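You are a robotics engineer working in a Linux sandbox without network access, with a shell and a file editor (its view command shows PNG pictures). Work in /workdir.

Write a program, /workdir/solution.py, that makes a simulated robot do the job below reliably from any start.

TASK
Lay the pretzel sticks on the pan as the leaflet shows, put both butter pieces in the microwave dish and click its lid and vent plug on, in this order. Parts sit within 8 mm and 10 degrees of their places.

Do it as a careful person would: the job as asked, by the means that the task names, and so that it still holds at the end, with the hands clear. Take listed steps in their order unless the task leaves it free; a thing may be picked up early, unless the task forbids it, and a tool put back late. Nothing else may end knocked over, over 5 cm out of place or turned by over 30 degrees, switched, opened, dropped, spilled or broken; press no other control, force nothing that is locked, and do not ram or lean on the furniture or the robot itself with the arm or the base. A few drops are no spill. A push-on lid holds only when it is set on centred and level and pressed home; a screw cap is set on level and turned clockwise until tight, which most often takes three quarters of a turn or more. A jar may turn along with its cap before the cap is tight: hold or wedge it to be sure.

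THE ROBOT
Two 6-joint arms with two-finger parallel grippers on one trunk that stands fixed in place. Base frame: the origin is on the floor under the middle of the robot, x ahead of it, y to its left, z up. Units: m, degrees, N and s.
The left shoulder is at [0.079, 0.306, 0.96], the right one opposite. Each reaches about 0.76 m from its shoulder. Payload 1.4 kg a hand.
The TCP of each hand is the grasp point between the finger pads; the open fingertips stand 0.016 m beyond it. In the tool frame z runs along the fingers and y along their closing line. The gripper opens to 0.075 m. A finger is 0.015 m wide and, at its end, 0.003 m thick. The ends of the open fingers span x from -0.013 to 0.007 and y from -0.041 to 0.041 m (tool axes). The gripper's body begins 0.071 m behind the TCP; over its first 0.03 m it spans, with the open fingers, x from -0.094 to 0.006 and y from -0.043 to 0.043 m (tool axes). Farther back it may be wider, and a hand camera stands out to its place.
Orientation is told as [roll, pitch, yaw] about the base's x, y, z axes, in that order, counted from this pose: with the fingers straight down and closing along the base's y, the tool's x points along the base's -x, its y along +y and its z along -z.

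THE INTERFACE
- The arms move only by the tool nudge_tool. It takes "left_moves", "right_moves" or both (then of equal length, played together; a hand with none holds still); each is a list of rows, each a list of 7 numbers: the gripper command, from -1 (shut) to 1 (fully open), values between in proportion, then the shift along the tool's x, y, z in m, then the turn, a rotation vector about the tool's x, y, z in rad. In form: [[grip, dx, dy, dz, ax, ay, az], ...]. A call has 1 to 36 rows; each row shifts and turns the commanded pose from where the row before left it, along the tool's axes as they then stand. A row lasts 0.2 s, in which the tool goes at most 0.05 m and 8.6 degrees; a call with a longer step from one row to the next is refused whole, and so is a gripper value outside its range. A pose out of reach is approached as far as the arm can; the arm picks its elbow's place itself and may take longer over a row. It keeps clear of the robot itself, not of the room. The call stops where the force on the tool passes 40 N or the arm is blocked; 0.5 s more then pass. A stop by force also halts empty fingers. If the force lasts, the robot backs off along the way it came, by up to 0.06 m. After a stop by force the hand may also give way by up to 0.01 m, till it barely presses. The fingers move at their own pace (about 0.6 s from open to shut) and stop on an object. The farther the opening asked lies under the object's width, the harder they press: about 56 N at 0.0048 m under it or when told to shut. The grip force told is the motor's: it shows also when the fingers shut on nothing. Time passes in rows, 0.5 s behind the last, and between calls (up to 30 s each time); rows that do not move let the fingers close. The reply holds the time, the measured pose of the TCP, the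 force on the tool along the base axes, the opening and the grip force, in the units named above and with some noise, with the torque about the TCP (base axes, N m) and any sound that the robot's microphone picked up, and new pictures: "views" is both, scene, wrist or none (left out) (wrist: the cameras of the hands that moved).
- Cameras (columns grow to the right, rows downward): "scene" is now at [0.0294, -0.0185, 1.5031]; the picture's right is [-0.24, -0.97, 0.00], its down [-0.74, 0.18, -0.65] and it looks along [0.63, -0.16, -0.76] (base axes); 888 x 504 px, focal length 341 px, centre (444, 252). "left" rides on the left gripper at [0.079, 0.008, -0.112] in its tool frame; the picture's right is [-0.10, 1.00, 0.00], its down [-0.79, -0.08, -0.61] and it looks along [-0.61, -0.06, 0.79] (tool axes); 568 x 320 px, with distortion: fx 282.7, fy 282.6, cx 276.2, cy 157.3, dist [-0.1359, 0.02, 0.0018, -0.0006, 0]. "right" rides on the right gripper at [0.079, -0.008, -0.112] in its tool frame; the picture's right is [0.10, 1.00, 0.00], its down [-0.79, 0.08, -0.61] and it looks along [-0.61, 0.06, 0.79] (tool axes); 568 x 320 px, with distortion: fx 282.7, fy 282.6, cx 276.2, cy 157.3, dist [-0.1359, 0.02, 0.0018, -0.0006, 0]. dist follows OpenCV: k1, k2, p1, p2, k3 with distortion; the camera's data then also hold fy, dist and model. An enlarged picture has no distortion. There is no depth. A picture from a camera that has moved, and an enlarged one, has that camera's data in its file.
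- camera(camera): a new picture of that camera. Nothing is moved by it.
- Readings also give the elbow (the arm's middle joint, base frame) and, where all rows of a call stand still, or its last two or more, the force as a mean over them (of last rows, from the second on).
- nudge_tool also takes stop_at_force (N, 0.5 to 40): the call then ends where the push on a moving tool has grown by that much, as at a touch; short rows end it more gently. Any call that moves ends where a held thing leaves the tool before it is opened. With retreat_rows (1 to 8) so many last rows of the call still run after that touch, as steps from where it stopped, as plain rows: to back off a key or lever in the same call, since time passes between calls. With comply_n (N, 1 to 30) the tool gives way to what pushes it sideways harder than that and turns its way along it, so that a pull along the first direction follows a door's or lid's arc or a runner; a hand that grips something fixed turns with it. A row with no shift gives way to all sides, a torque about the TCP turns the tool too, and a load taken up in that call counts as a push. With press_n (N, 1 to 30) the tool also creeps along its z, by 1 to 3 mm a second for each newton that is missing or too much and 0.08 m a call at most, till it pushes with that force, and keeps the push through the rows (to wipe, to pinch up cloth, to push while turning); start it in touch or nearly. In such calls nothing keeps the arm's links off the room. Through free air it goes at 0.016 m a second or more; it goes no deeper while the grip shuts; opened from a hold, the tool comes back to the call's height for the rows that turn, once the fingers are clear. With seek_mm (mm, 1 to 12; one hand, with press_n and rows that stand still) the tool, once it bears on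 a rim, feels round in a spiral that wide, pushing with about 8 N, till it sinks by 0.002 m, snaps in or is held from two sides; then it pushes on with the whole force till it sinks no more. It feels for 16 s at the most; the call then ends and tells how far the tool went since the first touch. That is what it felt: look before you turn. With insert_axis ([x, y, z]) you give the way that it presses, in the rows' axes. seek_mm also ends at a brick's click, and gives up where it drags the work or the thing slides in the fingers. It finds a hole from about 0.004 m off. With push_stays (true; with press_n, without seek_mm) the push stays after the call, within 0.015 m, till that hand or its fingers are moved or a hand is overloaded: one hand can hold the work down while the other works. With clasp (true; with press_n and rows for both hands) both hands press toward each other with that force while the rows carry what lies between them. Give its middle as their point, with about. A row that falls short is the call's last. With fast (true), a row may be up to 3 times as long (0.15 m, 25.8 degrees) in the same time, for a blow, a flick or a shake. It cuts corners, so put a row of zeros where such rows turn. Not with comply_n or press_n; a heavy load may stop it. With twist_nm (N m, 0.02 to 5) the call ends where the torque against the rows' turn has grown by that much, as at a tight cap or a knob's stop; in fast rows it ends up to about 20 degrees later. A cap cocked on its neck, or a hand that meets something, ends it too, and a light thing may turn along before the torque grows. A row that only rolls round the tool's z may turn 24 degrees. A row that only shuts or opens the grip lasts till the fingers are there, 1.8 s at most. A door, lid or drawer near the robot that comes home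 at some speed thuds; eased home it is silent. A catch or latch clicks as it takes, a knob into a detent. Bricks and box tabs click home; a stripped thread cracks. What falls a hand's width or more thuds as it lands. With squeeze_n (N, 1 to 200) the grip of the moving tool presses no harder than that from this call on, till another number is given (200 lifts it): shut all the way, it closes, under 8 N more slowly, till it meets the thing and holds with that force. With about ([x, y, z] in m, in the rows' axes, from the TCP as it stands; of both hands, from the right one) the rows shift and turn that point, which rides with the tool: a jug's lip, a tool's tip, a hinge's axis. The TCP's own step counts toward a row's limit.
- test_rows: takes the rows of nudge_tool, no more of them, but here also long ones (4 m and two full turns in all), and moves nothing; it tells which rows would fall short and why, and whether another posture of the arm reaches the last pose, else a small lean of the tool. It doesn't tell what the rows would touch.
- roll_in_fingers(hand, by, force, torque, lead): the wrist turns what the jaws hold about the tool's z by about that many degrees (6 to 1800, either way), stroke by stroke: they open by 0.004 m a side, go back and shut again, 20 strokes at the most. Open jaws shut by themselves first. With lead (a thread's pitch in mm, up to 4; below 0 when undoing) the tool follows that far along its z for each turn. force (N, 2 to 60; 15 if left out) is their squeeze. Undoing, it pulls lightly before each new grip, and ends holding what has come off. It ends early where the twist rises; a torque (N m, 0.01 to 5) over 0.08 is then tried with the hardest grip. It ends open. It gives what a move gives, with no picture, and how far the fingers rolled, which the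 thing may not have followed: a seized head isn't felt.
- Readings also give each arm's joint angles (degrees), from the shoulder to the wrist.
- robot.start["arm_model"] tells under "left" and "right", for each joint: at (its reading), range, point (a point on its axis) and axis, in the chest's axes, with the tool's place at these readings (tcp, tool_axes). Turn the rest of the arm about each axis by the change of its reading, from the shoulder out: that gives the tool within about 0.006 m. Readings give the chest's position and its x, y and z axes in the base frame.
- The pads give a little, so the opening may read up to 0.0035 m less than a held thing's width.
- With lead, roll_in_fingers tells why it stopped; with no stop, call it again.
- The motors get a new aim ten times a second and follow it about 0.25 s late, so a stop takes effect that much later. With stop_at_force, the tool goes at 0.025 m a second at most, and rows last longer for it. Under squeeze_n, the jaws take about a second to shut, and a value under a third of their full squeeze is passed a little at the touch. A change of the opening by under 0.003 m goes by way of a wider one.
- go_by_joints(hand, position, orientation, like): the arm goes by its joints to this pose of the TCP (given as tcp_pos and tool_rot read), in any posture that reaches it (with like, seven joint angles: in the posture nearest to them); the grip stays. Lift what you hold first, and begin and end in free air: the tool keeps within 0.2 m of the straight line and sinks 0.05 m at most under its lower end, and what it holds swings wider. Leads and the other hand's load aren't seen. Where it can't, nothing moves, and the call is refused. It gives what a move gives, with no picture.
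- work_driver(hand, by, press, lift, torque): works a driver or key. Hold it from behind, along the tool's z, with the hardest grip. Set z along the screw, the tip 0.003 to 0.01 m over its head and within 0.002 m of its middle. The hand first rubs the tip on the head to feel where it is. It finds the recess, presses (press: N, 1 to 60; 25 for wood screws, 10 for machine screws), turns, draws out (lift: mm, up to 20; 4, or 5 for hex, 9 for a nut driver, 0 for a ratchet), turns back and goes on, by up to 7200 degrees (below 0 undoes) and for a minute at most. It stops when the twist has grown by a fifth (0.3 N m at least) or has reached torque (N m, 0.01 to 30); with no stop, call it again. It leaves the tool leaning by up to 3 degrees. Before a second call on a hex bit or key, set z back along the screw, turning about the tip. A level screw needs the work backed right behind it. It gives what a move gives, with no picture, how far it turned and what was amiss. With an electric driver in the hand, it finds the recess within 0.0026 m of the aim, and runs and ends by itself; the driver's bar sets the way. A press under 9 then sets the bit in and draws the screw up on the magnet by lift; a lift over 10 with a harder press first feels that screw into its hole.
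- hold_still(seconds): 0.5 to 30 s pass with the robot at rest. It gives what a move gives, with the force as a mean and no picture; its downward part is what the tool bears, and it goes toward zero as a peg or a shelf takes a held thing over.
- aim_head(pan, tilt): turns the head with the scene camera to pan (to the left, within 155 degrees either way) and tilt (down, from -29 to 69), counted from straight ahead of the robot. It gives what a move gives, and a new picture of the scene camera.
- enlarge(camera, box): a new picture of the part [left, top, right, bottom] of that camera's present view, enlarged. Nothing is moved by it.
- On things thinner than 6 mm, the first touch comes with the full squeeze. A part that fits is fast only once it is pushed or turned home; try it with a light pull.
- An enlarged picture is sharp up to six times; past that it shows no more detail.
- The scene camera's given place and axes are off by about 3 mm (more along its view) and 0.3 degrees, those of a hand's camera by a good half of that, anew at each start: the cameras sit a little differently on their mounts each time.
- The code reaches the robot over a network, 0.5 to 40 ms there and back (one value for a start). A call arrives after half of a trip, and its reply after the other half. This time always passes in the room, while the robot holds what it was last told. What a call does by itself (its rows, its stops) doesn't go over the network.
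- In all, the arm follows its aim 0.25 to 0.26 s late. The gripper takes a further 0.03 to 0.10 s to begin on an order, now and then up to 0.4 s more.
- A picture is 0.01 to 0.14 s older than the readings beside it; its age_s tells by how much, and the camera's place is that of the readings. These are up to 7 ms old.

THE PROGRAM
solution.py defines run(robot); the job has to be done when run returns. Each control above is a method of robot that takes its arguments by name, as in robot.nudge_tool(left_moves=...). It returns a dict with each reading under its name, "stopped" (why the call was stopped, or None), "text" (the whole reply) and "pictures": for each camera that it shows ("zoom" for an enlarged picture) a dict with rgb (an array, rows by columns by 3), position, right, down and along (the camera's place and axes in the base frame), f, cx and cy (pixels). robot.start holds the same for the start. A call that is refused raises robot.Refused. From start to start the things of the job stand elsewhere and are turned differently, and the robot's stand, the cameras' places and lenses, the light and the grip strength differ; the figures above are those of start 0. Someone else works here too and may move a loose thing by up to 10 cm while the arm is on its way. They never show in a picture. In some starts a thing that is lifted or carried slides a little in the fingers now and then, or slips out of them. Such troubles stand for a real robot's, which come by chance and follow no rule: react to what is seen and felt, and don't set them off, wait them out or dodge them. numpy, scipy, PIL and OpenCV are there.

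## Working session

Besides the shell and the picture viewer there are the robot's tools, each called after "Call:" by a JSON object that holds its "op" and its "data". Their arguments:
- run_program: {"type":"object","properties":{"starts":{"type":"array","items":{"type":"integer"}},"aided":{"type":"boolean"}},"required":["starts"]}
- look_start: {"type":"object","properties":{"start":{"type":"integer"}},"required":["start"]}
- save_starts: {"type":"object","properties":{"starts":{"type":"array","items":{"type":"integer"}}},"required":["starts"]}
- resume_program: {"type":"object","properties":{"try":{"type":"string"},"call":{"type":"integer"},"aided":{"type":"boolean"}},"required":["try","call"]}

Start 0 reads:
clock: 0.0
left_tcp_pos: [0.3884, 0.4249, 0.945]
left_tool_rot: [0.7, 0.2, 0.1]
left_contact_force: [0.1, -0.2, 0.7]
left_wrist_torque: [0.01, 0.02, 0.01]
left_finger_gap: 0.0749
left_gripper_force: 0.1
left_joint angles: [-18.2, 27.2, 0.0, 78.7, 74.0, 90.7, -18.1]
left_elbow: [0.194, 0.344, 1.1951]
right_tcp_pos: [0.2698, -0.2875, 0.9976]
right_tool_rot: [0.5, -0.3, 0.0]
right_contact_force: [-0.4, -0.3, -0.2]
right_wrist_torque: [0.02, 0.0, 0.0]
right_finger_gap: 0.0749
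right_gripper_force: 0.0
right_joint angles: [2.5, -4.1, 0.0, 104.5, 79.3, 89.5, 2.5]
right_elbow: [0.0612, -0.3, 1.223]
chest position: [0.0002, 0.0, 0.9601]
chest axes: [[1.0, 0.0, 0.0], [0.0, 1.0, 0.0], [0.0, 0.0, 1.0]]
head pan, tilt: [-13.8, 49.3]
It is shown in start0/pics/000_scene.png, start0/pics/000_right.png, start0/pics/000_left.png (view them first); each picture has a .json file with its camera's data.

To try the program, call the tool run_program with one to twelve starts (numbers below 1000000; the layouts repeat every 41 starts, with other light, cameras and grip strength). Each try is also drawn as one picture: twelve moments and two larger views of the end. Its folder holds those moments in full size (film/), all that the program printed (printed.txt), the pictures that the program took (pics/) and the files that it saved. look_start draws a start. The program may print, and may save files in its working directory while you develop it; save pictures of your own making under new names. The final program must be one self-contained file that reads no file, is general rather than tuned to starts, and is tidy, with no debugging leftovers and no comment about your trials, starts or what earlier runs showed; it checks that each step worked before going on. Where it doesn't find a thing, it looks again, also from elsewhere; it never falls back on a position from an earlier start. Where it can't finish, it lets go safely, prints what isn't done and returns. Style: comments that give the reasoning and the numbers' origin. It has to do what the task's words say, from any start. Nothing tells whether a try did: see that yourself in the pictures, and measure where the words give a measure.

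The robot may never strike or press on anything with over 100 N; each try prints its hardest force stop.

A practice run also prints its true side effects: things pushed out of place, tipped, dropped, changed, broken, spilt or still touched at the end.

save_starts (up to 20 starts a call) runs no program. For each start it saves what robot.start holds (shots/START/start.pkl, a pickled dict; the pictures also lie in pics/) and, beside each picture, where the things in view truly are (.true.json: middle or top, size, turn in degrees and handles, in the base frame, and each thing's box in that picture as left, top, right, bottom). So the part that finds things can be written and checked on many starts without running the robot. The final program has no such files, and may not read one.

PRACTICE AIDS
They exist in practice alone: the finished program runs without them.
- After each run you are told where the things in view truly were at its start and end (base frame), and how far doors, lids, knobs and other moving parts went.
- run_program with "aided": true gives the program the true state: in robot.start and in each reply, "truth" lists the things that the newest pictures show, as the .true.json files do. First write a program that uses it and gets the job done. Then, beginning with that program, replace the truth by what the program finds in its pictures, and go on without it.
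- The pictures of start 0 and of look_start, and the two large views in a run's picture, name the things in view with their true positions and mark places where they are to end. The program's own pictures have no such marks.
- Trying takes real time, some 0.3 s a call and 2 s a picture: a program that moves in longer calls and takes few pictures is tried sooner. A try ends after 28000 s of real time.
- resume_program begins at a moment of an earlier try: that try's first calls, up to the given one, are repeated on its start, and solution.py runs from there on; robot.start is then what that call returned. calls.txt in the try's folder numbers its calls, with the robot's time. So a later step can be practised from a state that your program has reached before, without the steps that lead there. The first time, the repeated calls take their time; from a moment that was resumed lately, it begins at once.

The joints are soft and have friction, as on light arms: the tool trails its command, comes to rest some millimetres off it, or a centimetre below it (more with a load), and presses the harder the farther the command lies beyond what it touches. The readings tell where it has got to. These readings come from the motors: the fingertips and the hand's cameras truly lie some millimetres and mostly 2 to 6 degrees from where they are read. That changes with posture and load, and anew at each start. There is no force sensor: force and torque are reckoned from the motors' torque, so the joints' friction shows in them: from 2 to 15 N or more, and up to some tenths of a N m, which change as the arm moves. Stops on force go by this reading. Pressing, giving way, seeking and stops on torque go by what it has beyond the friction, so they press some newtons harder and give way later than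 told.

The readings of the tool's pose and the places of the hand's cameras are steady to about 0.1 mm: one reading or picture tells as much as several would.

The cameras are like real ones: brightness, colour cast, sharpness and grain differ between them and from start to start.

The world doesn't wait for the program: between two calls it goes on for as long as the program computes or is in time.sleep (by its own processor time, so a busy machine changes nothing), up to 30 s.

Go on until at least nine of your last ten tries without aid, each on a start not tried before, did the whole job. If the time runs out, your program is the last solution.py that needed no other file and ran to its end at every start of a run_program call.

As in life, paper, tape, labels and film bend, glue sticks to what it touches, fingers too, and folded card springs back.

```bash
cd /workdir; ls -laR . | head -50; cat start0/pics/*.json; nproc; python3 -V
```

```text
.:
total 16
drwxr-xr-x  4 agent agent 4096 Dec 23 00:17 .
drwxr-xr-x 22 root  root  4096 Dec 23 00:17 ..
drwxr-xr-x  2 agent agent 4096 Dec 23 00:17 pics
drwxr-xr-x  3 agent agent 4096 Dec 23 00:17 start0

./pics:
total 8
drwxr-xr-x 2 agent agent 4096 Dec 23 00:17 .
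drwxr-xr-x 4 agent agent 4096 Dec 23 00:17 ..

./start0:
total 12
drwxr-xr-x 3 agent agent 4096 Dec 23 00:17 .
drwxr-xr-x 4 agent agent 4096 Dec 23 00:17 ..
drwxr-xr-x 2 agent agent 4096 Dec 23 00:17 pics

./start0/pics:
total 1168
drwxr-xr-x 2 agent agent   4096 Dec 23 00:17 .
drwxr-xr-x 3 agent agent   4096 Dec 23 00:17 ..
-rw-r--r-- 1 agent agent    273 Jan  1  1970 000_left.json
-rw-r--r-- 1 agent agent 227783 Jan  1  1970 000_left.png
-rw-r--r-- 1 agent agent    274 Jan  1  1970 000_right.json
-rw-r--r-- 1 agent agent 311049 Jan  1  1970 000_right.png
-rw-r--r-- 1 agent agent    197 Jan  1  1970 000_scene.json
-rw-r--r-- 1 agent agent 632003 Jan  1  1970 000_scene.png
{"position": [0.309, 0.431, 1.0591], "right": [0.0954, 0.9954, 0.0136], "down": [0.7902, -0.084, 0.6071], "along": [0.6054, -0.0472, -0.7945], "f": 282.7, "cx": 276.2, "cy": 157.3, "fy": 282.6, "dist": [-0.1359, 0.02, 0.0018, -0.0006, 0], "model": "radial", "age_s": 0.021}{"position": [0.1904, -0.2957, 1.1108], "right": [-0.098, 0.9952, 0.0099], "down": [0.7858, 0.0712, 0.6145], "along": [0.6107, 0.068, -0.7889], "f": 282.7, "cx": 276.2, "cy": 157.3, "fy": 282.6, "dist": [-0.1359, 0.02, 0.0018, -0.0006, 0], "model": "radial", "age_s": 0.046}{"position": [0.0294, -0.0185, 1.5031], "right": [-0.239, -0.971, 0.0], "down": [-0.7361, 0.1812, -0.6522], "along": [0.6333, -0.1559, -0.758], "f": 341.3, "cx": 444.0, "cy": 252.0, "age_s": 0.028}2
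Python 3.13.15
```

View /workdir/start0/pics/000_scene.png

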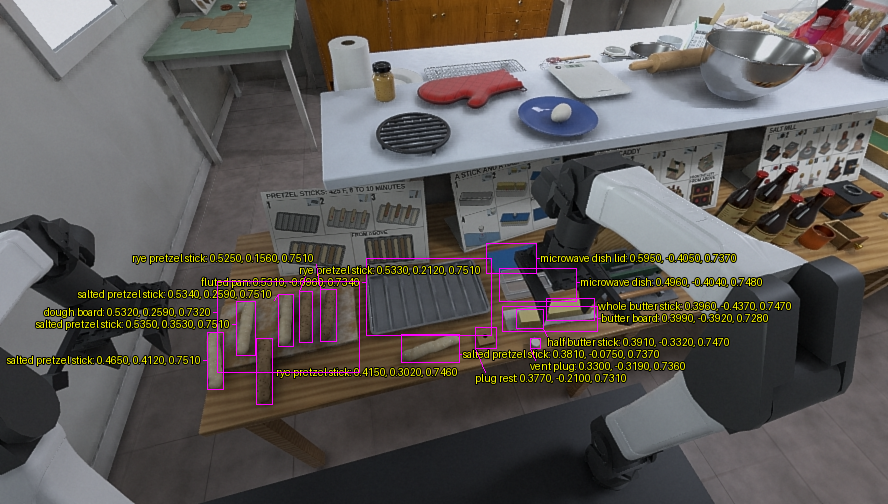

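View /workdir/start0/pics/000_right.png

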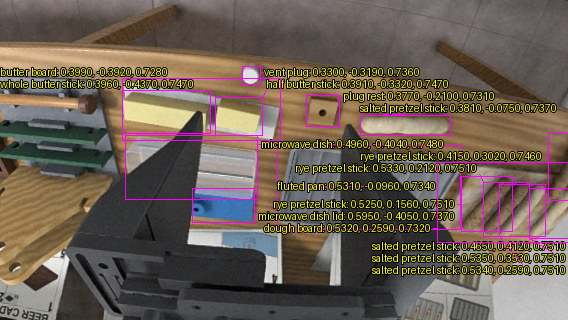

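View /workdir/start0/pics/000_left.png

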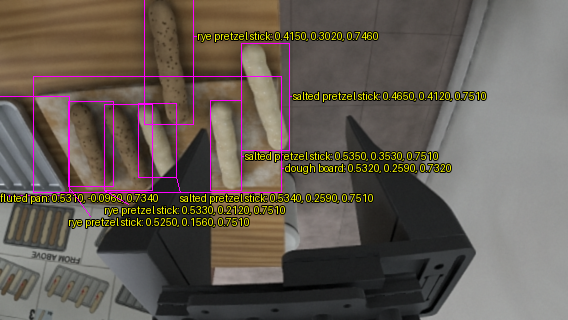

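Call:
{"op": "save_starts", "data": {"starts": [0,1,2,3,4,5,6,7,8,9,10,11,12,13,14,15,16,17,18,19]}}

```text
shots/0: start.pkl, pics/000_scene.true.json, pics/000_right.true.json, pics/000_left.true.json
shots/1: start.pkl, pics/000_scene.true.json, pics/000_right.true.json, pics/000_left.true.json
shots/2: start.pkl, pics/000_scene.true.json, pics/000_right.true.json, pics/000_left.true.json
shots/3: start.pkl, pics/000_scene.true.json, pics/000_right.true.json, pics/000_left.true.json
shots/4: start.pkl, pics/000_scene.true.json, pics/000_right.true.json, pics/000_left.true.json
shots/5: start.pkl, pics/000_scene.true.json, pics/000_right.true.json, pics/000_left.true.json
shots/6: start.pkl, pics/000_scene.true.json, pics/000_right.true.json, pics/000_left.true.json
shots/7: start.pkl, pics/000_scene.true.json, pics/000_right.true.json, pics/000_left.true.json
shots/8: start.pkl, pics/000_scene.true.json, pics/000_right.true.json, pics/000_left.true.json
shots/9: start.pkl, pics/000_scene.true.json, pics/000_right.true.json, pics/000_left.true.json
shots/10: start.pkl, pics/000_scene.true.json, pics/000_right.true.json, pics/000_left.true.json
shots/11: start.pkl, pics/000_scene.true.json, pics/000_right.true.json, pics/000_left.true.json
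shots/12: start.pkl, pics/000_scene.true.json, pics/000_right.true.json, pics/000_left.true.json
shots/13: start.pkl, pics/000_scene.true.json, pics/000_right.true.json, pics/000_left.true.json
shots/14: start.pkl, pics/000_scene.true.json, pics/000_right.true.json, pics/000_left.true.json
shots/15: start.pkl, pics/000_scene.true.json, pics/000_right.true.json, pics/000_left.true.json
shots/16: start.pkl, pics/000_scene.true.json, pics/000_right.true.json, pics/000_left.true.json
shots/17: start.pkl, pics/000_scene.true.json, pics/000_right.true.json, pics/000_left.true.json
shots/18: start.pkl, pics/000_scene.true.json, pics/000_right.true.json, pics/000_left.true.json
shots/19: start.pkl, pics/000_scene.true.json, pics/000_right.true.json, pics/000_left.true.json
```

Call:
{"op": "look_start", "data": {"start": 1}}

```text
clock: 0.0
left_tcp_pos: [0.3662, 0.4637, 0.9519]
left_tool_rot: [0.6, -0.5, 0.1]
left_contact_force: [-0.5, -0.6, 0.1]
left_wrist_torque: [0.03, 0.04, 0.02]
left_finger_gap: 0.0749
left_gripper_force: 0.1
left_joint angles: [-24.9, 25.0, 0.0, 80.3, 74.0, 90.3, -24.8]
left_elbow: [0.179, 0.355, 1.1991]
right_tcp_pos: [0.3294, -0.2137, 0.9785]
right_tool_rot: [0.2, 0.6, 0.1]
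right_contact_force: [-0.6, -0.7, -0.2]
right_wrist_torque: [0.0, -0.02, 0.04]
right_finger_gap: 0.0749
right_gripper_force: 0.0
right_joint angles: [15.2, 12.1, 0.0, 91.6, 76.8, 89.7, 15.1]
right_elbow: [0.1321, -0.2801, 1.2181]
chest position: [0.0001, -0.0001, 0.9599]
chest axes: [[1.0, 0.0, 0.0], [0.0, 1.0, 0.0], [0.0, 0.0, 1.0]]
head pan, tilt: [8.4, 61.0]
pictures: runs/002_start1/pics/000_scene.png, runs/002_start1/pics/000_right.png, runs/002_start1/pics/000_left.png
```

```bash
cd /workdir; ls -R shots/0; cat shots/0/pics/000_scene.true.json; python3 -c "
import pickle
s=pickle.load(open('shots/0/start.pkl','rb'))
for k,v in s.items():
    if k=='pictures':
        for c,p in v.items(): print(c,{a:(b if a!='rgb' else b.shape) for a,b in p.items()})
    else: print(k,repr(v))
"; pip list 2>/dev/null; free -g; which gcc cc g++
```

```text
shots/0:
pics
start.pkl

shots/0/pics:
000_left.json
000_left.png
000_left.true.json
000_right.json
000_right.png
000_right.true.json
000_scene.json
000_scene.png
000_scene.true.json
{"time_s": 0.0, "things": [{"name": "fluted pan", "centre": [0.531, -0.096, 0.734], "size": [0.299, 0.176, 0.018], "yaw": -91.0, "tilt": 0, "foot_top_z": [0.725, 0.743], "box": [366, 258, 491, 335]}, {"name": "salted pretzel stick", "centre": [0.465, 0.412, 0.751], "size": [0.145, 0.027, 0.023], "yaw": 12.0, "tilt": 0, "foot_top_z": [0.739, 0.762], "box": [207, 332, 223, 389]}, {"name": "rye pretzel stick", "centre": [0.533, 0.212, 0.751], "size": [0.145, 0.027, 0.023], "yaw": -1.0, "tilt": 0, "foot_top_z": [0.739, 0.762], "box": [299, 291, 312, 342]}, {"name": "salted pretzel stick", "centre": [0.535, 0.353, 0.751], "size": [0.145, 0.027, 0.023], "yaw": -1.0, "tilt": 0, "foot_top_z": [0.739, 0.762], "box": [236, 301, 255, 355]}, {"name": "rye pretzel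 stick", "centre": [0.415, 0.302, 0.746], "size": [0.145, 0.027, 0.023], "yaw": -1.0, "tilt": 9, "foot_top_z": [0.723, 0.77], "box": [256, 338, 272, 404]}, {"name": "salted pretzel stick", "centre": [0.381, -0.075, 0.737], "size": [0.145, 0.027, 0.023], "yaw": 97.0, "tilt": 0, "foot_top_z": [0.725, 0.748], "box": [401, 334, 459, 362]}, {"name": "rye pretzel stick", "centre": [0.525, 0.156, 0.751], "size": [0.145, 0.027, 0.023], "yaw": 172.0, "tilt": 0, "foot_top_z": [0.739, 0.762], "box": [320, 289, 336, 341]}, {"name": "salted pretzel stick", "centre": [0.534, 0.259, 0.751], "size": [0.145, 0.027, 0.023], "yaw": 0.0, "tilt": 0, "foot_top_z": [0.739, 0.762], "box": [278, 294, 293, 346]}, {"name": "microwave dish", "centre": [0.496, -0.404, 0.748], "size": [0.206, 0.072, 0.046], "yaw": -92.0, "tilt": 0, "foot_top_z": [0.725, 0.771], "box": [499, 268, 576, 301]}, {"name": "whole butter stick", "centre": [0.396, -0.437, 0.747], "size": [0.12, 0.032, 0.032], "yaw": -95.0, "tilt": 0, "foot_top_z": [0.731, 0.763], "box": [546, 298, 594, 320]}, {"name": "half butter stick", "centre": [0.391, -0.332, 0.747], "size": [0.06, 0.032, 0.032], "yaw": 82.0, "tilt": 0, "foot_top_z": [0.731, 0.763], "box": [516, 309, 543, 328]}, {"name": "microwave dish lid", "centre": [0.595, -0.405, 0.737], "size": [0.212, 0.078, 0.025], "yaw": -90.0, "tilt": 0, "foot_top_z": [0.725, 0.75], "box": [486, 243, 536, 273]}, {"name": "vent plug", "centre": [0.33, -0.319, 0.736], "size": [0.022, 0.022, 0.023], "yaw": 46.0, "tilt": 0, "foot_top_z": [0.725, 0.748], "box": [530, 338, 540, 348]}, {"name": "plug rest", "centre": [0.377, -0.21, 0.731], "size": [0.04, 0.04, 0.013], "yaw": -90.0, "tilt": 0, "foot_top_z": [0.725, 0.738], "box": [475, 327, 496, 348]}, {"name": "dough board", "centre": [0.532, 0.259, 0.732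], "size": [0.335, 0.18, 0.014], "yaw": -90.0, "tilt": 0, "foot_top_z": [0.725, 0.739], "box": [217, 281, 359, 372]}, {"name": "butter board", "centre": [0.399, -0.392, 0.728], "size": [0.235, 0.058, 0.006], "yaw": -95.0, "tilt": 0, "foot_top_z": [0.725, 0.731], "box": [502, 306, 597, 331]}]}stopped None
text 'clock: 0.0\nleft_tcp_pos: [0.3884, 0.4249, 0.945]\nleft_tool_rot: [0.7, 0.2, 0.1]\nleft_contact_force: [0.1, -0.2, 0.7]\nleft_wrist_torque: [0.01, 0.02, 0.01]\nleft_finger_gap: 0.0749\nleft_gripper_force: 0.1\nleft_joint angles: [-18.2, 27.2, 0.0, 78.7, 74.0, 90.7, -18.1]\nleft_elbow: [0.194, 0.344, 1.1951]\nright_tcp_pos: [0.2698, -0.2875, 0.9976]\nright_tool_rot: [0.5, -0.3, 0.0]\nright_contact_force: [-0.4, -0.3, -0.2]\nright_wrist_torque: [0.02, 0.0, 0.0]\nright_finger_gap: 0.0749\nright_gripper_force: 0.0\nright_joint angles: [2.5, -4.1, 0.0, 104.5, 79.3, 89.5, 2.5]\nright_elbow: [0.0612, -0.3, 1.223]\nchest position: [0.0002, 0.0, 0.9601]\nchest axes: [[1.0, 0.0, 0.0], [0.0, 1.0, 0.0], [0.0, 0.0, 1.0]]\nhead pan, tilt: [-13.8, 49.3]'
clock 0.0
left_tcp_pos [0.3884, 0.4249, 0.945]
left_tool_rot [0.7, 0.2, 0.1]
left_contact_force [0.1, -0.2, 0.7]
left_wrist_torque [0.01, 0.02, 0.01]
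left_finger_gap 0.0749
left_gripper_force 0.1
left_joint angles [-18.2, 27.2, 0.0, 78.7, 74.0, 90.7, -18.1]
left_elbow [0.194, 0.344, 1.1951]
right_tcp_pos [0.2698, -0.2875, 0.9976]
right_tool_rot [0.5, -0.3, 0.0]
right_contact_force [-0.4, -0.3, -0.2]
right_wrist_torque [0.02, 0.0, 0.0]
right_finger_gap 0.0749
right_gripper_force 0.0
right_joint angles [2.5, -4.1, 0.0, 104.5, 79.3, 89.5, 2.5]
right_elbow [0.0612, -0.3, 1.223]
chest position [0.0002, 0.0, 0.9601]
chest axes [[1.0, 0.0, 0.0], [0.0, 1.0, 0.0], [0.0, 0.0, 1.0]]
head pan, tilt [-13.8, 49.3]
scene {'position': array([ 0.0294, -0.0185,  1.5031]), 'right': array([-0.239, -0.971,  0.   ]), 'down': array([-0.7361,  0.1812, -0.6522]), 'along': array([ 0.6333, -0.1559, -0.758 ]), 'f': 341.3, 'cx': 444.0, 'cy': 252.0, 'age_s': 0.028, 'rgb': (504, 888, 3)}
right {'position': array([ 0.1904, -0.2957,  1.1108]), 'right': array([-0.098 ,  0.9952,  0.0099]), 'down': array([0.7858, 0.0712, 0.6145]), 'along': array([ 0.6107,  0.068 , -0.7889]), 'f': 282.7, 'cx': 276.2, 'cy': 157.3, 'fy': 282.6, 'dist': array([-0.1359,  0.02  ,  0.0018, -0.0006,  0.    ]), 'model': 'radial', 'age_s': 0.046, 'rgb': (320, 568, 3)}
left {'position': array([0.309 , 0.431 , 1.0591]), 'right': array([0.0954, 0.9954, 0.0136]), 'down': array([ 0.7902, -0.084 ,  0.6071]), 'along': array([ 0.6054, -0.0472, -0.7945]), 'f': 282.7, 'cx': 276.2, 'cy': 157.3, 'fy': 282.6, 'dist': array([-0.1359,  0.02  ,  0.0018, -0.0006,  0.    ]), 'model': 'radial', 'age_s': 0.021, 'rgb': (320, 568, 3)}
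arm_model {'left': {'at': [-18.22, 27.18, 0.0, 78.75, 74.01, 90.7, -18.09], 'range': [[-148.0, 173.0], [-88.0, 118.0], [0.0, 0.0], [2.0, 175.0], [-88.0, 88.0], [2.0, 178.0], [-118.0, 118.0]], 'point': [[0.06, 0.3, -0.0409], [0.079, 0.3062, 0.0], [0.079, 0.3062, 0.0], [0.1936, 0.3439, 0.2348], [0.433, 0.4227, 0.2253], [0.4706, 0.4351, 0.1513], [0.433, 0.4232, 0.116]], 'axis': [[0.0, 0.0, -1.0], [-0.3126, 0.9499, 0.0], [0.0, 0.0, 0.0], [-0.3126, 0.9499, 0.0], [-0.3126, 0.9499, 0.0], [0.9499, 0.3126, 0.0011], [0.0028, -0.0119, 0.9999]], 'slides': [False, False, False, False, False, False, False], 'tcp': [0.3886, 0.4247, -0.0149], 'tool_axes': [[-1.0, -0.0022, 0.0027], [-0.0022, 0.9999, 0.0119], [-0.0028, 0.0119, -0.9999]]}, 'right': {'at': [2.5, -4.1, 0.0, 104.49, 79.34, 89.55, 2.48], 'range': [[-148.0, 173.0], [-88.0, 118.0], [0.0, 0.0], [2.0, 175.0], [-88.0, 88.0], [2.0, 178.0], [-118.0, 118.0]], 'point': [[0.06, -0.3, -0.0409], [0.08, -0.2991, 0.0], [0.08, -0.2991, 0.0], [0.0611, -0.2999, 0.2633], [0.3127, -0.2889, 0.2782], [0.3525, -0.2872, 0.2044], [0.3132, -0.2887, 0.1689]], 'axis': [[0.0, 0.0, 1.0], [-0.0437, 0.999, 0.0], [0.0, 0.0, 0.0], [-0.0437, 0.999, 0.0], [-0.0437, 0.999, 0.0], [-0.999, -0.0437, -0.0047], [0.0044, 0.0081, -1.0]], 'slides': [False, False, False, False, False, False, False], 'tcp': [0.2698, -0.2876, 0.0377], 'tool_axes': [[-1.0, -0.0005, -0.0044], [-0.0005, 1.0, 0.0081], [0.0044, 0.0081, -1.0]]}}
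               total        used        free      shared  buff/cache   available
Mem:               3           0           3           0           0           3
Swap:              0           0           0which: no gcc in (/usr/local/sbin:/usr/local/bin:/usr/sbin:/usr/bin:/sbin:/bin)
which: no cc in (/usr/local/sbin:/usr/local/bin:/usr/sbin:/usr/bin:/sbin:/bin)
which: no g++ in (/usr/local/sbin:/usr/local/bin:/usr/sbin:/usr/bin:/sbin:/bin)
```

View /workdir/runs/002_start1/pics/000_scene.png

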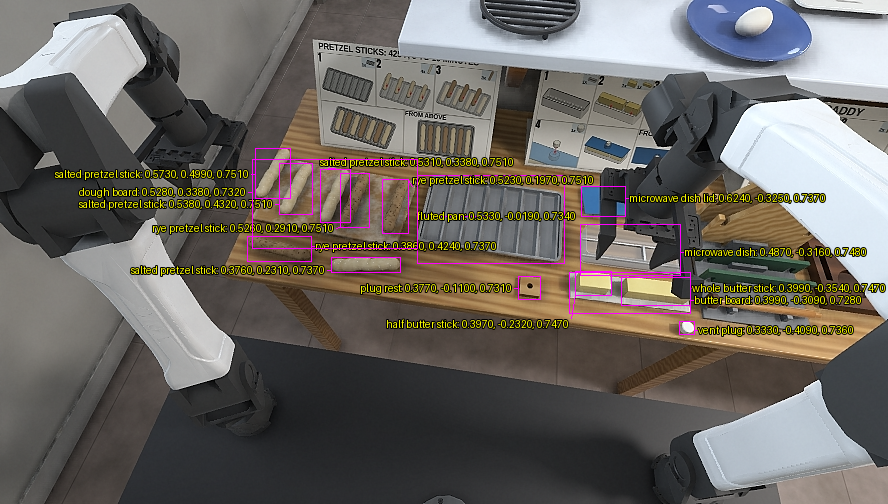

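Call:
{"op": "save_starts", "data": {"starts": [20,21,22,23,24,25,26,27,28,29,30,31,32,33,34,35,36,37,38,39]}}

```text
shots/20: start.pkl, pics/000_scene.true.json, pics/000_right.true.json, pics/000_left.true.json
shots/21: start.pkl, pics/000_scene.true.json, pics/000_right.true.json, pics/000_left.true.json
shots/22: start.pkl, pics/000_scene.true.json, pics/000_right.true.json, pics/000_left.true.json
shots/23: start.pkl, pics/000_scene.true.json, pics/000_right.true.json, pics/000_left.true.json
shots/24: start.pkl, pics/000_scene.true.json, pics/000_right.true.json, pics/000_left.true.json
shots/25: start.pkl, pics/000_scene.true.json, pics/000_right.true.json, pics/000_left.true.json
shots/26: start.pkl, pics/000_scene.true.json, pics/000_right.true.json, pics/000_left.true.json
shots/27: start.pkl, pics/000_scene.true.json, pics/000_right.true.json, pics/000_left.true.json
shots/28: start.pkl, pics/000_scene.true.json, pics/000_right.true.json, pics/000_left.true.json
shots/29: start.pkl, pics/000_scene.true.json, pics/000_right.true.json, pics/000_left.true.json
shots/30: start.pkl, pics/000_scene.true.json, pics/000_right.true.json, pics/000_left.true.json
shots/31: start.pkl, pics/000_scene.true.json, pics/000_right.true.json, pics/000_left.true.json
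shots/32: start.pkl, pics/000_scene.true.json, pics/000_right.true.json, pics/000_left.true.json
shots/33: start.pkl, pics/000_scene.true.json, pics/000_right.true.json, pics/000_left.true.json
shots/34: start.pkl, pics/000_scene.true.json, pics/000_right.true.json, pics/000_left.true.json
shots/35: start.pkl, pics/000_scene.true.json, pics/000_right.true.json, pics/000_left.true.json
shots/36: start.pkl, pics/000_scene.true.json, pics/000_right.true.json, pics/000_left.true.json
shots/37: start.pkl, pics/000_scene.true.json, pics/000_right.true.json, pics/000_left.true.json
shots/38: start.pkl, pics/000_scene.true.json, pics/000_right.true.json, pics/000_left.true.json
shots/39: start.pkl, pics/000_scene.true.json, pics/000_right.true.json, pics/000_left.true.json
```

```bash
cd /workdir; mkdir -p dev; cat > dev/summ.py <<'E'
import json,pickle,glob,collections,numpy as np
def things(s):
    d={}
    for c in ['scene','left','right']:
        for t in json.load(open(f'shots/{s}/pics/000_{c}.true.json'))['things']:
            d[(t['name'],tuple(t['centre']))]=t
    return list(d.values())
if __name__=='__main__':
  names=collections.Counter()
  for s in range(40):
    T=things(s)
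    for t in T: names[(t['name'],tuple(t['size']),tuple(k for k in t))]+=1
  for k,v in sorted(names.items()): print(k[:2],v, len(k[2]))
  for s in range(40):
    T=things(s)
    def f(n):
        return ' '.join('%.3f,%.3f,%.3f/%d%s'%(*t['centre'],t['yaw'],'t%d'%t['tilt'] if t['tilt'] else '') for t in T if t['name']==n)
    print(s,'pan',f('fluted pan'),'board',f('dough board'),'dish',f('microwave dish'),'lid',f('microwave dish lid'),'plug',f('vent plug'),'rest',f('plug rest'))
E
python3 dev/summ.py
```

```text
('butter board', (0.235, 0.058, 0.006)) 40 7
('dough board', (0.335, 0.18, 0.014)) 40 7
('fluted pan', (0.299, 0.176, 0.018)) 40 7
('half butter stick', (0.06, 0.032, 0.032)) 40 7
('microwave dish', (0.206, 0.072, 0.046)) 40 7
('microwave dish lid', (0.212, 0.078, 0.025)) 40 7
('plug rest', (0.04, 0.04, 0.013)) 40 7
('rye pretzel stick', (0.145, 0.027, 0.023)) 7 6
('rye pretzel stick', (0.145, 0.027, 0.023)) 113 7
('salted pretzel stick', (0.145, 0.027, 0.023)) 16 6
('salted pretzel stick', (0.145, 0.027, 0.023)) 144 7
('vent plug', (0.022, 0.022, 0.023)) 1 6
('vent plug', (0.022, 0.022, 0.023)) 39 7
('whole butter stick', (0.12, 0.032, 0.032)) 40 7
0 pan 0.531,-0.096,0.734/-91 board 0.532,0.259,0.732/-90 dish 0.496,-0.404,0.748/-92 lid 0.595,-0.405,0.737/-90 plug 0.330,-0.319,0.736/46 rest 0.377,-0.210,0.731/-90
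1 pan 0.533,-0.019,0.734/-91 board 0.528,0.338,0.732/-94 dish 0.487,-0.316,0.748/-90 lid 0.624,-0.325,0.737/-84 plug 0.333,-0.409,0.736/-144 rest 0.377,-0.110,0.731/-90
2 pan 0.570,0.045,0.734/-90 board 0.567,0.394,0.732/-88 dish 0.545,-0.226,0.748/-92 lid 0.642,-0.259,0.737/-91 plug 0.432,0.056,0.736/152 rest 0.427,-0.060,0.731/-90
3 pan 0.414,-0.098,0.734/-85 board 0.410,0.248,0.732/-90 dish 0.382,-0.398,0.748/-84 lid 0.496,-0.405,0.737/-95 plug 0.280,-0.065,0.736/-91 rest 0.277,-0.210,0.731/-90
4 pan 0.439,-0.042,0.734/-90 board 0.425,0.303,0.732/-95 dish 0.380,-0.347,0.748/-93 lid 0.480,-0.369,0.737/-89 plug 0.267,-0.064,0.736/2 rest 0.277,-0.160,0.731/-90
5 pan 0.472,-0.049,0.734/-90 board 0.460,0.298,0.732/-90 dish 0.434,-0.358,0.748/-83 lid 0.545,-0.368,0.737/-93 plug 0.329,-0.044,0.736/-108 rest 0.327,-0.160,0.731/-90
6 pan 0.587,-0.007,0.734/-88 board 0.579,0.339,0.732/-90 dish 0.547,-0.320,0.748/-89 lid 0.645,-0.305,0.737/-90 plug 0.408,-0.051,0.736/-37 rest 0.427,-0.110,0.731/-90
7 pan 0.577,-0.017,0.734/-92 board 0.560,0.348,0.732/-90 dish 0.550,-0.298,0.748/-91 lid 0.647,-0.297,0.737/-89 plug 0.439,0.012,0.736/103 rest 0.427,-0.110,0.731/-90
8 pan 0.418,-0.157,0.734/-86 board 0.409,0.197,0.732/-98 dish 0.390,-0.460,0.748/-87 lid 0.495,-0.455,0.737/-90 plug 0.234,-0.433,0.736/86 rest 0.277,-0.260,0.731/-90
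9 pan 0.464,-0.067,0.734/90 board 0.471,0.271,0.732/-90 dish 0.444,-0.344,0.748/-93 lid 0.545,-0.355,0.737/-90 plug 0.322,0.011,0.736/-27 rest 0.327,-0.160,0.731/-90
10 pan 0.470,-0.105,0.734/-90 board 0.409,0.232,0.732/-87 dish 0.439,-0.431,0.748/-90 lid 0.562,-0.425,0.737/-91 plug 0.313,-0.103,0.736/25 rest 0.327,-0.210,0.731/-90
11 pan 0.420,-0.063,0.734/-92 board 0.410,0.298,0.732/-90 dish 0.396,-0.352,0.748/-88 lid 0.495,-0.355,0.737/-90 plug 0.299,-0.017,0.736/75 rest 0.277,-0.160,0.731/-90
12 pan 0.558,-0.117,0.734/-92 board 0.560,0.248,0.732/-90 dish 0.541,-0.399,0.748/-89 lid 0.652,-0.402,0.737/-87 plug 0.386,-0.502,0.736/-28 rest 0.427,-0.210,0.731/-90
13 pan 0.469,0.004,0.734/-87 board 0.477,0.353,0.732/-87 dish 0.447,-0.288,0.748/-95 lid 0.553,-0.292,0.737/-87 plug 0.327,-0.026,0.736/-44 rest 0.327,-0.110,0.731/-90
14 pan 0.470,-0.005,0.734/-90 board 0.460,0.348,0.732/-90 dish 0.441,-0.286,0.748/-88 lid 0.545,-0.305,0.737/-90 plug 0.330,0.264,0.736/-127 rest 0.327,-0.110,0.731/-90
15 pan 0.579,-0.168,0.734/-92 board 0.583,0.187,0.732/-89 dish 0.543,-0.474,0.748/-92 lid 0.649,-0.464,0.737/-93 plug 0.409,-0.157,0.736/-177 rest 0.427,-0.260,0.731/-90
16 pan 0.470,-0.147,0.734/-86 board 0.464,0.205,0.732/-89 dish 0.442,-0.471,0.748/-93 lid 0.570,-0.437,0.737/-99 plug 0.327,-0.315,0.736/101 rest 0.327,-0.260,0.731/-90
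17 pan 0.482,-0.107,0.734/-86 board 0.469,0.258,0.732/-91 dish 0.452,-0.424,0.748/-90 lid 0.545,-0.405,0.737/-90 plug 0.316,-0.096,0.736/125 rest 0.327,-0.210,0.731/-90
18 pan 0.526,-0.171,0.734/-90 board 0.510,0.198,0.732/-90 dish 0.493,-0.463,0.748/-89 lid 0.595,-0.455,0.737/-90 plug 0.367,-0.085,0.736/144 rest 0.377,-0.260,0.731/-90
19 pan 0.525,-0.079,0.734/-90 board 0.527,0.293,0.732/-86 dish 0.498,-0.360,0.748/-88 lid 0.595,-0.355,0.737/-90 plug 0.337,-0.222,0.736/-172 rest 0.377,-0.160,0.731/-90
20 pan 0.421,0.055,0.734/-91 board 0.428,0.399,0.732/-88 dish 0.380,-0.250,0.748/-92 lid 0.489,-0.227,0.737/-89 plug 0.268,0.031,0.736/149 rest 0.277,-0.060,0.731/-90
21 pan 0.584,-0.025,0.734/-91 board 0.566,0.354,0.732/-93 dish 0.535,-0.329,0.748/-92 lid 0.645,-0.305,0.737/-90 plug 0.454,-0.047,0.736/-41 rest 0.427,-0.110,0.731/-90
22 pan 0.581,-0.112,0.734/-91 board 0.564,0.260,0.732/-90 dish 0.544,-0.427,0.748/-94 lid 0.653,-0.394,0.737/-93 plug 0.448,-0.105,0.736/166 rest 0.427,-0.210,0.731/-90
23 pan 0.481,0.032,0.734/-88 board 0.425,0.401,0.732/-89 dish 0.435,-0.250,0.748/-92 lid 0.560,-0.245,0.737/-89 plug 0.348,-0.007,0.736/-52 rest 0.327,-0.060,0.731/-90
24 pan 0.536,-0.113,0.734/-92 board 0.522,0.258,0.732/-91 dish 0.485,-0.399,0.748/-92 lid 0.589,-0.419,0.737/-92 plug 0.396,-0.261,0.736/21 rest 0.377,-0.210,0.731/-90
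25 pan 0.420,-0.055,0.734/-90 board 0.427,0.300,0.732/-88 dish 0.390,-0.361,0.748/-93 lid 0.518,-0.357,0.737/-90 plug 0.327,-0.243,0.735/59t64 rest 0.277,-0.160,0.731/-90
26 pan 0.484,-0.064,0.734/-91 board 0.460,0.298,0.732/-90 dish 0.440,-0.355,0.748/-90 lid 0.550,-0.347,0.737/-89 plug 0.337,0.008,0.736/-143 rest 0.327,-0.160,0.731/-90
27 pan 0.478,-0.102,0.734/-96 board 0.463,0.251,0.732/-92 dish 0.441,-0.386,0.748/-84 lid 0.545,-0.405,0.737/-90 plug 0.316,-0.074,0.736/67 rest 0.327,-0.210,0.731/-90
28 pan 0.513,0.035,0.734/-89 board 0.510,0.398,0.732/-90 dish 0.490,-0.255,0.748/-90 lid 0.588,-0.276,0.737/-91 plug 0.326,0.020,0.736/109 rest 0.377,-0.060,0.731/-90
29 pan 0.566,-0.061,0.734/-93 board 0.566,0.309,0.732/-92 dish 0.538,-0.374,0.748/-91 lid 0.661,-0.358,0.737/-90 plug 0.410,-0.015,0.736/11 rest 0.427,-0.160,0.731/-90
30 pan 0.635,-0.012,0.734/-89 board 0.569,0.331,0.732/-88 dish 0.590,-0.305,0.748/-90 lid 0.700,-0.306,0.737/-85 plug 0.438,-0.175,0.736/100 rest 0.477,-0.110,0.731/-90
31 pan 0.420,-0.109,0.734/-92 board 0.410,0.248,0.732/-90 dish 0.385,-0.397,0.748/-92 lid 0.485,-0.395,0.737/-88 plug 0.264,-0.103,0.736/-83 rest 0.277,-0.210,0.731/-90
32 pan 0.517,-0.018,0.734/-89 board 0.510,0.348,0.732/-90 dish 0.490,-0.315,0.748/-98 lid 0.595,-0.305,0.737/-90 plug 0.363,-0.241,0.742/122 rest 0.377,-0.110,0.731/-90
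33 pan 0.471,-0.159,0.734/-92 board 0.465,0.208,0.732/-93 dish 0.424,-0.463,0.748/-90 lid 0.528,-0.436,0.737/-84 plug 0.324,-0.181,0.736/155 rest 0.327,-0.260,0.731/-90
34 pan 0.566,-0.117,0.734/-90 board 0.563,0.253,0.732/-90 dish 0.550,-0.425,0.748/87 lid 0.645,-0.405,0.737/-90 plug 0.425,-0.003,0.736/155 rest 0.427,-0.210,0.731/-90
35 pan 0.577,-0.155,0.734/-89 board 0.568,0.205,0.732/-89 dish 0.540,-0.462,0.748/-88 lid 0.641,-0.430,0.737/-91 plug 0.452,-0.153,0.736/161 rest 0.427,-0.260,0.731/-90
36 pan 0.532,-0.075,0.734/-91 board 0.529,0.284,0.732/-88 dish 0.490,-0.355,0.748/-90 lid 0.601,-0.371,0.737/-83 plug 0.347,0.035,0.736/-67 rest 0.377,-0.160,0.731/-90
37 pan 0.485,-0.066,0.734/-88 board 0.429,0.291,0.732/-94 dish 0.443,-0.361,0.748/-86 lid 0.545,-0.355,0.737/-90 plug 0.314,-0.023,0.736/94 rest 0.327,-0.160,0.731/-90
38 pan 0.478,-0.169,0.734/-92 board 0.475,0.187,0.732/-93 dish 0.438,-0.467,0.748/-82 lid 0.542,-0.456,0.737/-90 plug 0.289,-0.338,0.736/-52 rest 0.327,-0.260,0.731/-90
39 pan 0.526,-0.153,0.734/-94 board 0.526,0.190,0.732/-90 dish 0.499,-0.427,0.748/-89 lid 0.601,-0.464,0.737/-85 plug 0.375,0.001,0.736/140 rest 0.377,-0.260,0.731/-90
```

```bash
cd /workdir; python3 -c "
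import cv2,numpy as np
print(cv2.__version__,np.__version__)
import scipy; print(scipy.__version__)
for k in range(5):
  ims=[cv2.imread(f'shots/{s}/pics/000_scene.png') for s in range(k*8,k*8+8)]
  cv2.imwrite(f'pics/m{k}.png',np.vstack([np.hstack(ims[i:i+2]) for i in range(0,8,2)]))
"; python3 -c "import mujoco"; python3 -c "import torch";python3 -c "import sklearn"; python3 -c "import matplotlib"
```

```text
4.12.0 2.3.5
1.16.1Traceback (most recent call last):
  File "<string>", line 1, in <module>
    import torch
ModuleNotFoundError: No module named 'torch'
Traceback (most recent call last):
  File "<string>", line 1, in <module>
    import sklearn
ModuleNotFoundError: No module named 'sklearn'
Traceback (most recent call last):
  File "<string>", line 1, in <module>
    import matplotlib
ModuleNotFoundError: No module named 'matplotlib'
```

View /workdir/pics/m0.png

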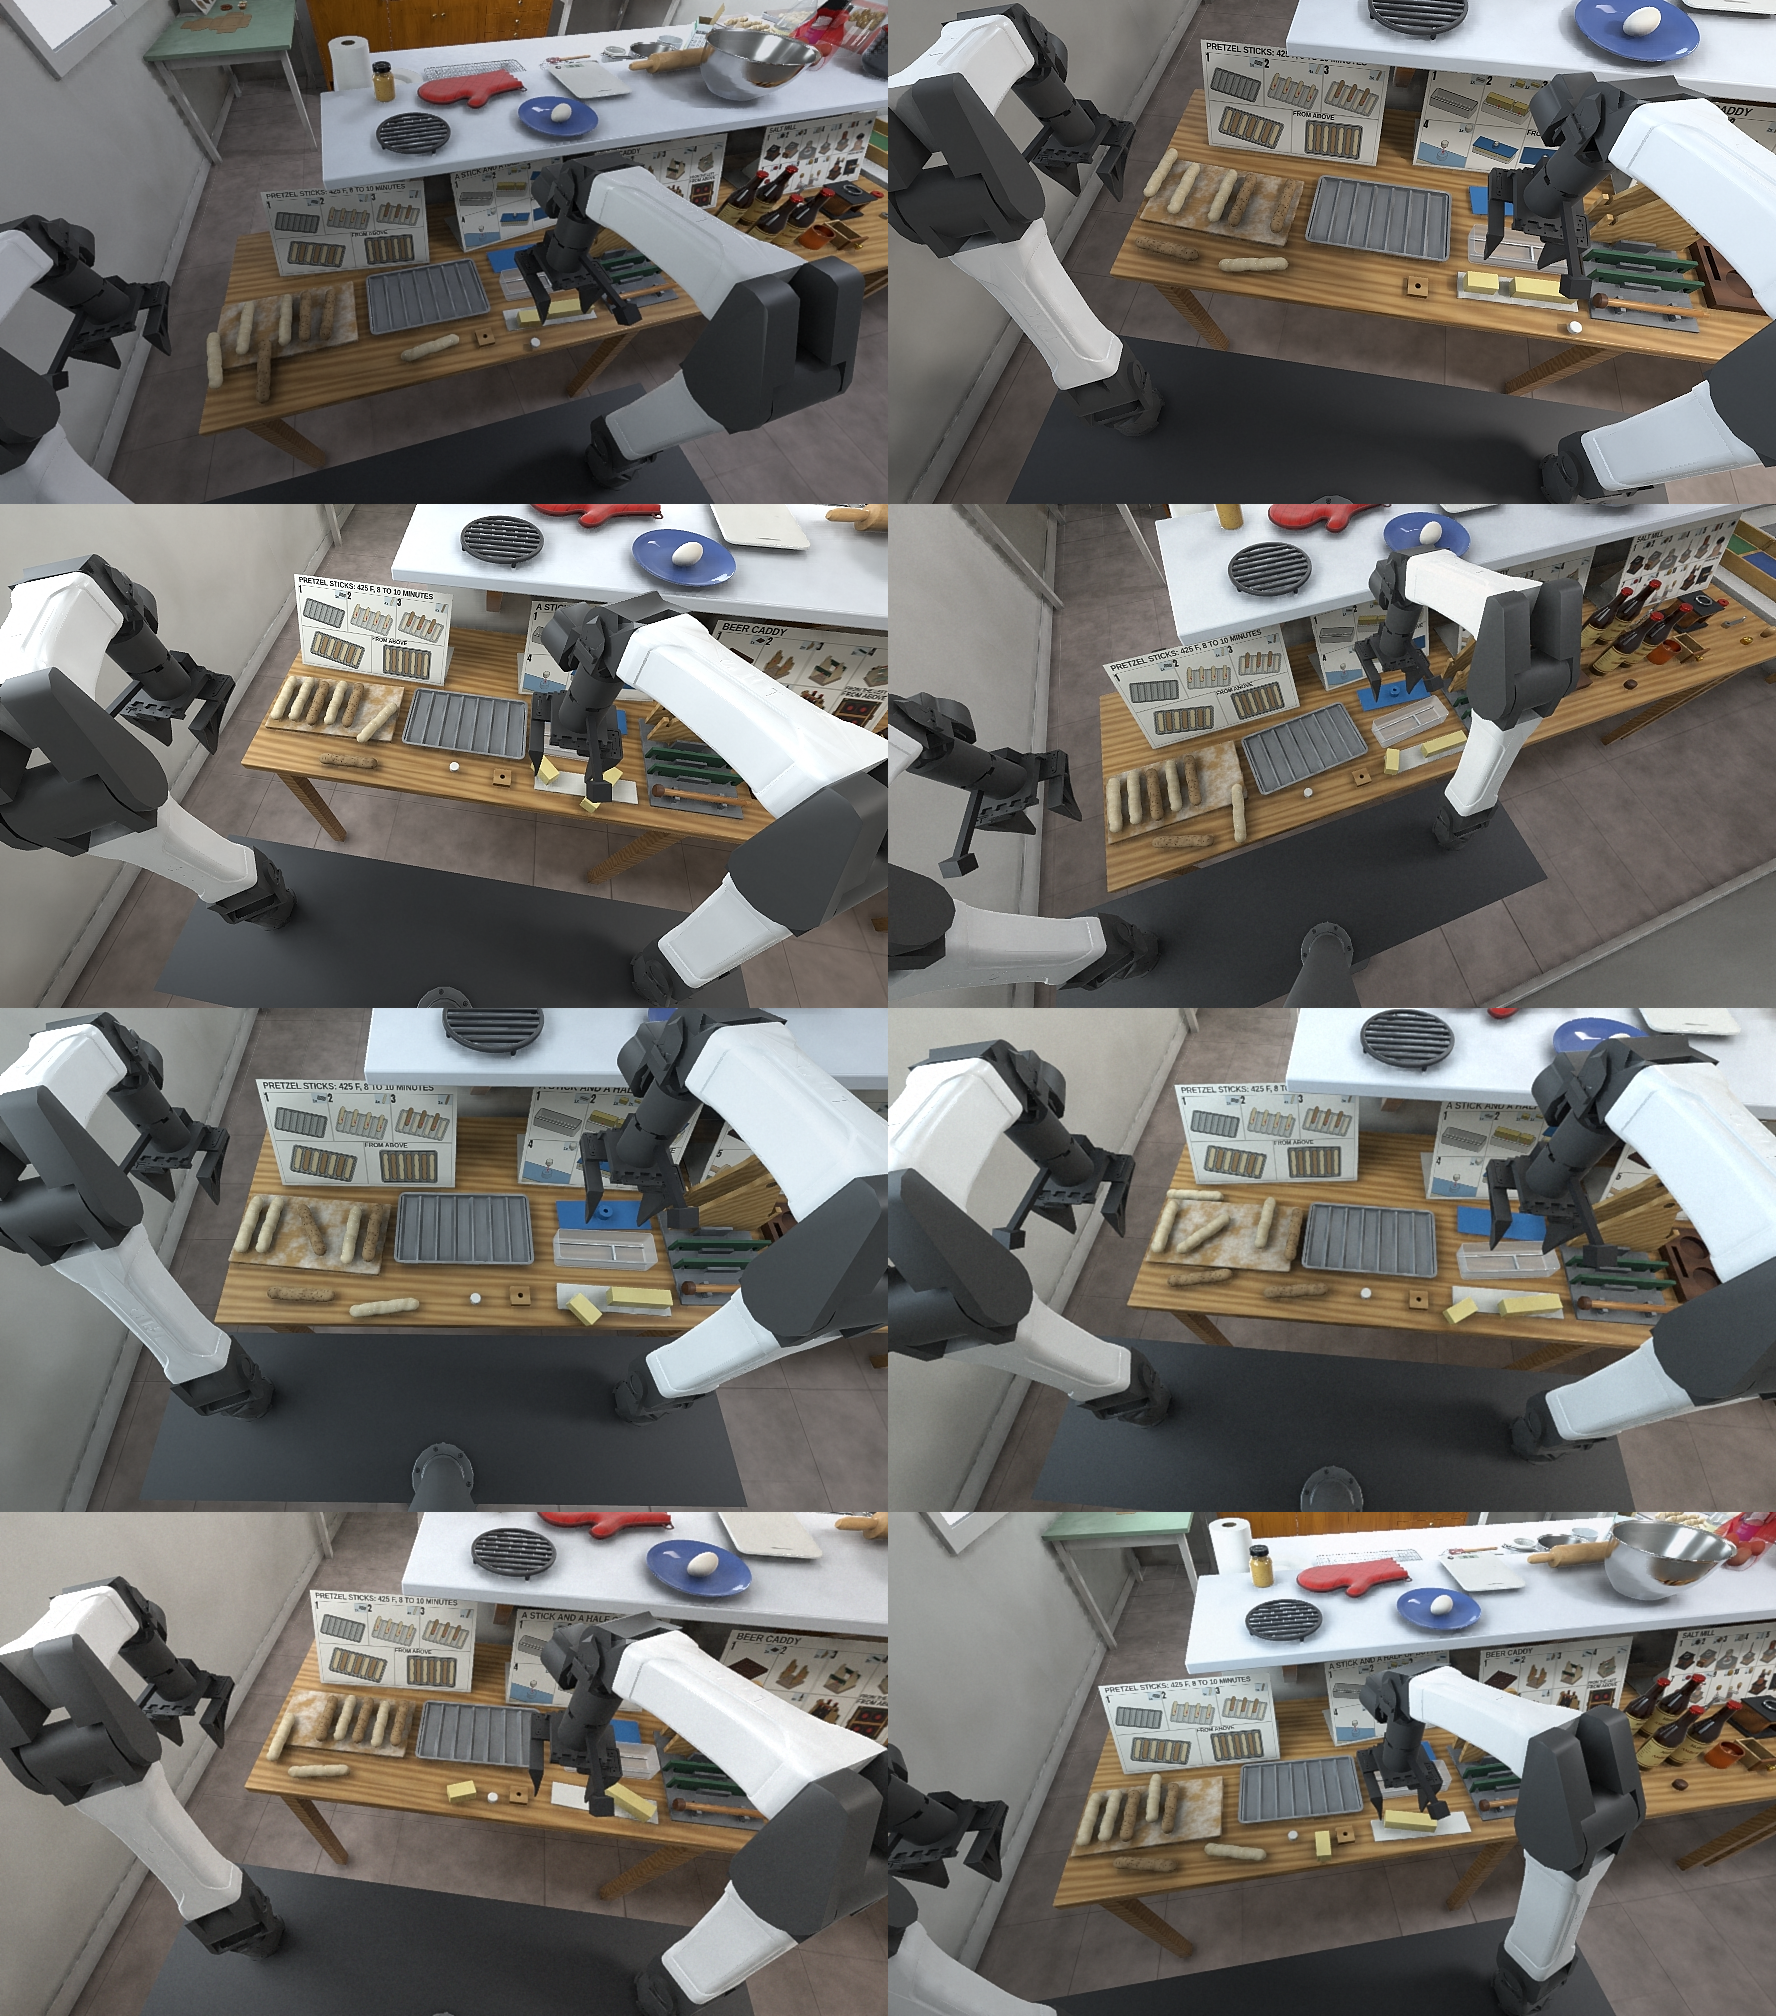

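```bash
cd /workdir; cat > solution.py <<'E'
import numpy as np, cv2, time
def proj(p,X):
    d=np.array(X)-p['position']; z=d@p['along']
    return np.array([p['cx']+p['f']*(d@p['right'])/z,p['cy']+p['f']*(d@p['down'])/z])
def run(robot):
    s=robot.start
    print(s.get('truth'))
    T=s['truth']
    rows={}
    for h,tg in (('left',[0.2,0.5,1.0]),('right',[0.15,-0.55,1.0])):
        d=(np.array(tg)-s[h+'_tcp_pos'])/10
        rows[h+'_moves']=[[1,-d[0],d[1],-d[2],0,0,0]]*10
    r=robot.nudge_tool(**rows,views='both'); print(r['text'])
    r=robot.aim_head(pan=0,tilt=55); print(r['text'])
    p=r['pictures']['scene']
    T={t['name']:t for t in r['truth']}
    print(r['truth'])
    def z(X,w):
        u=proj(p,X)
        q=robot.enlarge(camera='scene',box=[int(u[0]-w),int(u[1]-w*.6),int(u[0]+w),int(u[1]+w*.6)])
        print(q['text'],{k:(v if k!='rgb' else v.shape) for k,v in q['pictures']['zoom'].items()}, q.keys())
    c=np.array(T['plug rest']['centre'])
    z(c+[0.33,0.28,0.08],110)
    z(c+[0.33,-0.25,0.08],110)
    for n,w in (('fluted pan',80),('dough board',120),('microwave dish',60),('microwave dish lid',60),('vent plug',25),('plug rest',25),('butter board',70)):
        z(T[n]['centre'],w)
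    z(c+[0.1,0.15,0],300)
E
```

```text
(no output)
```

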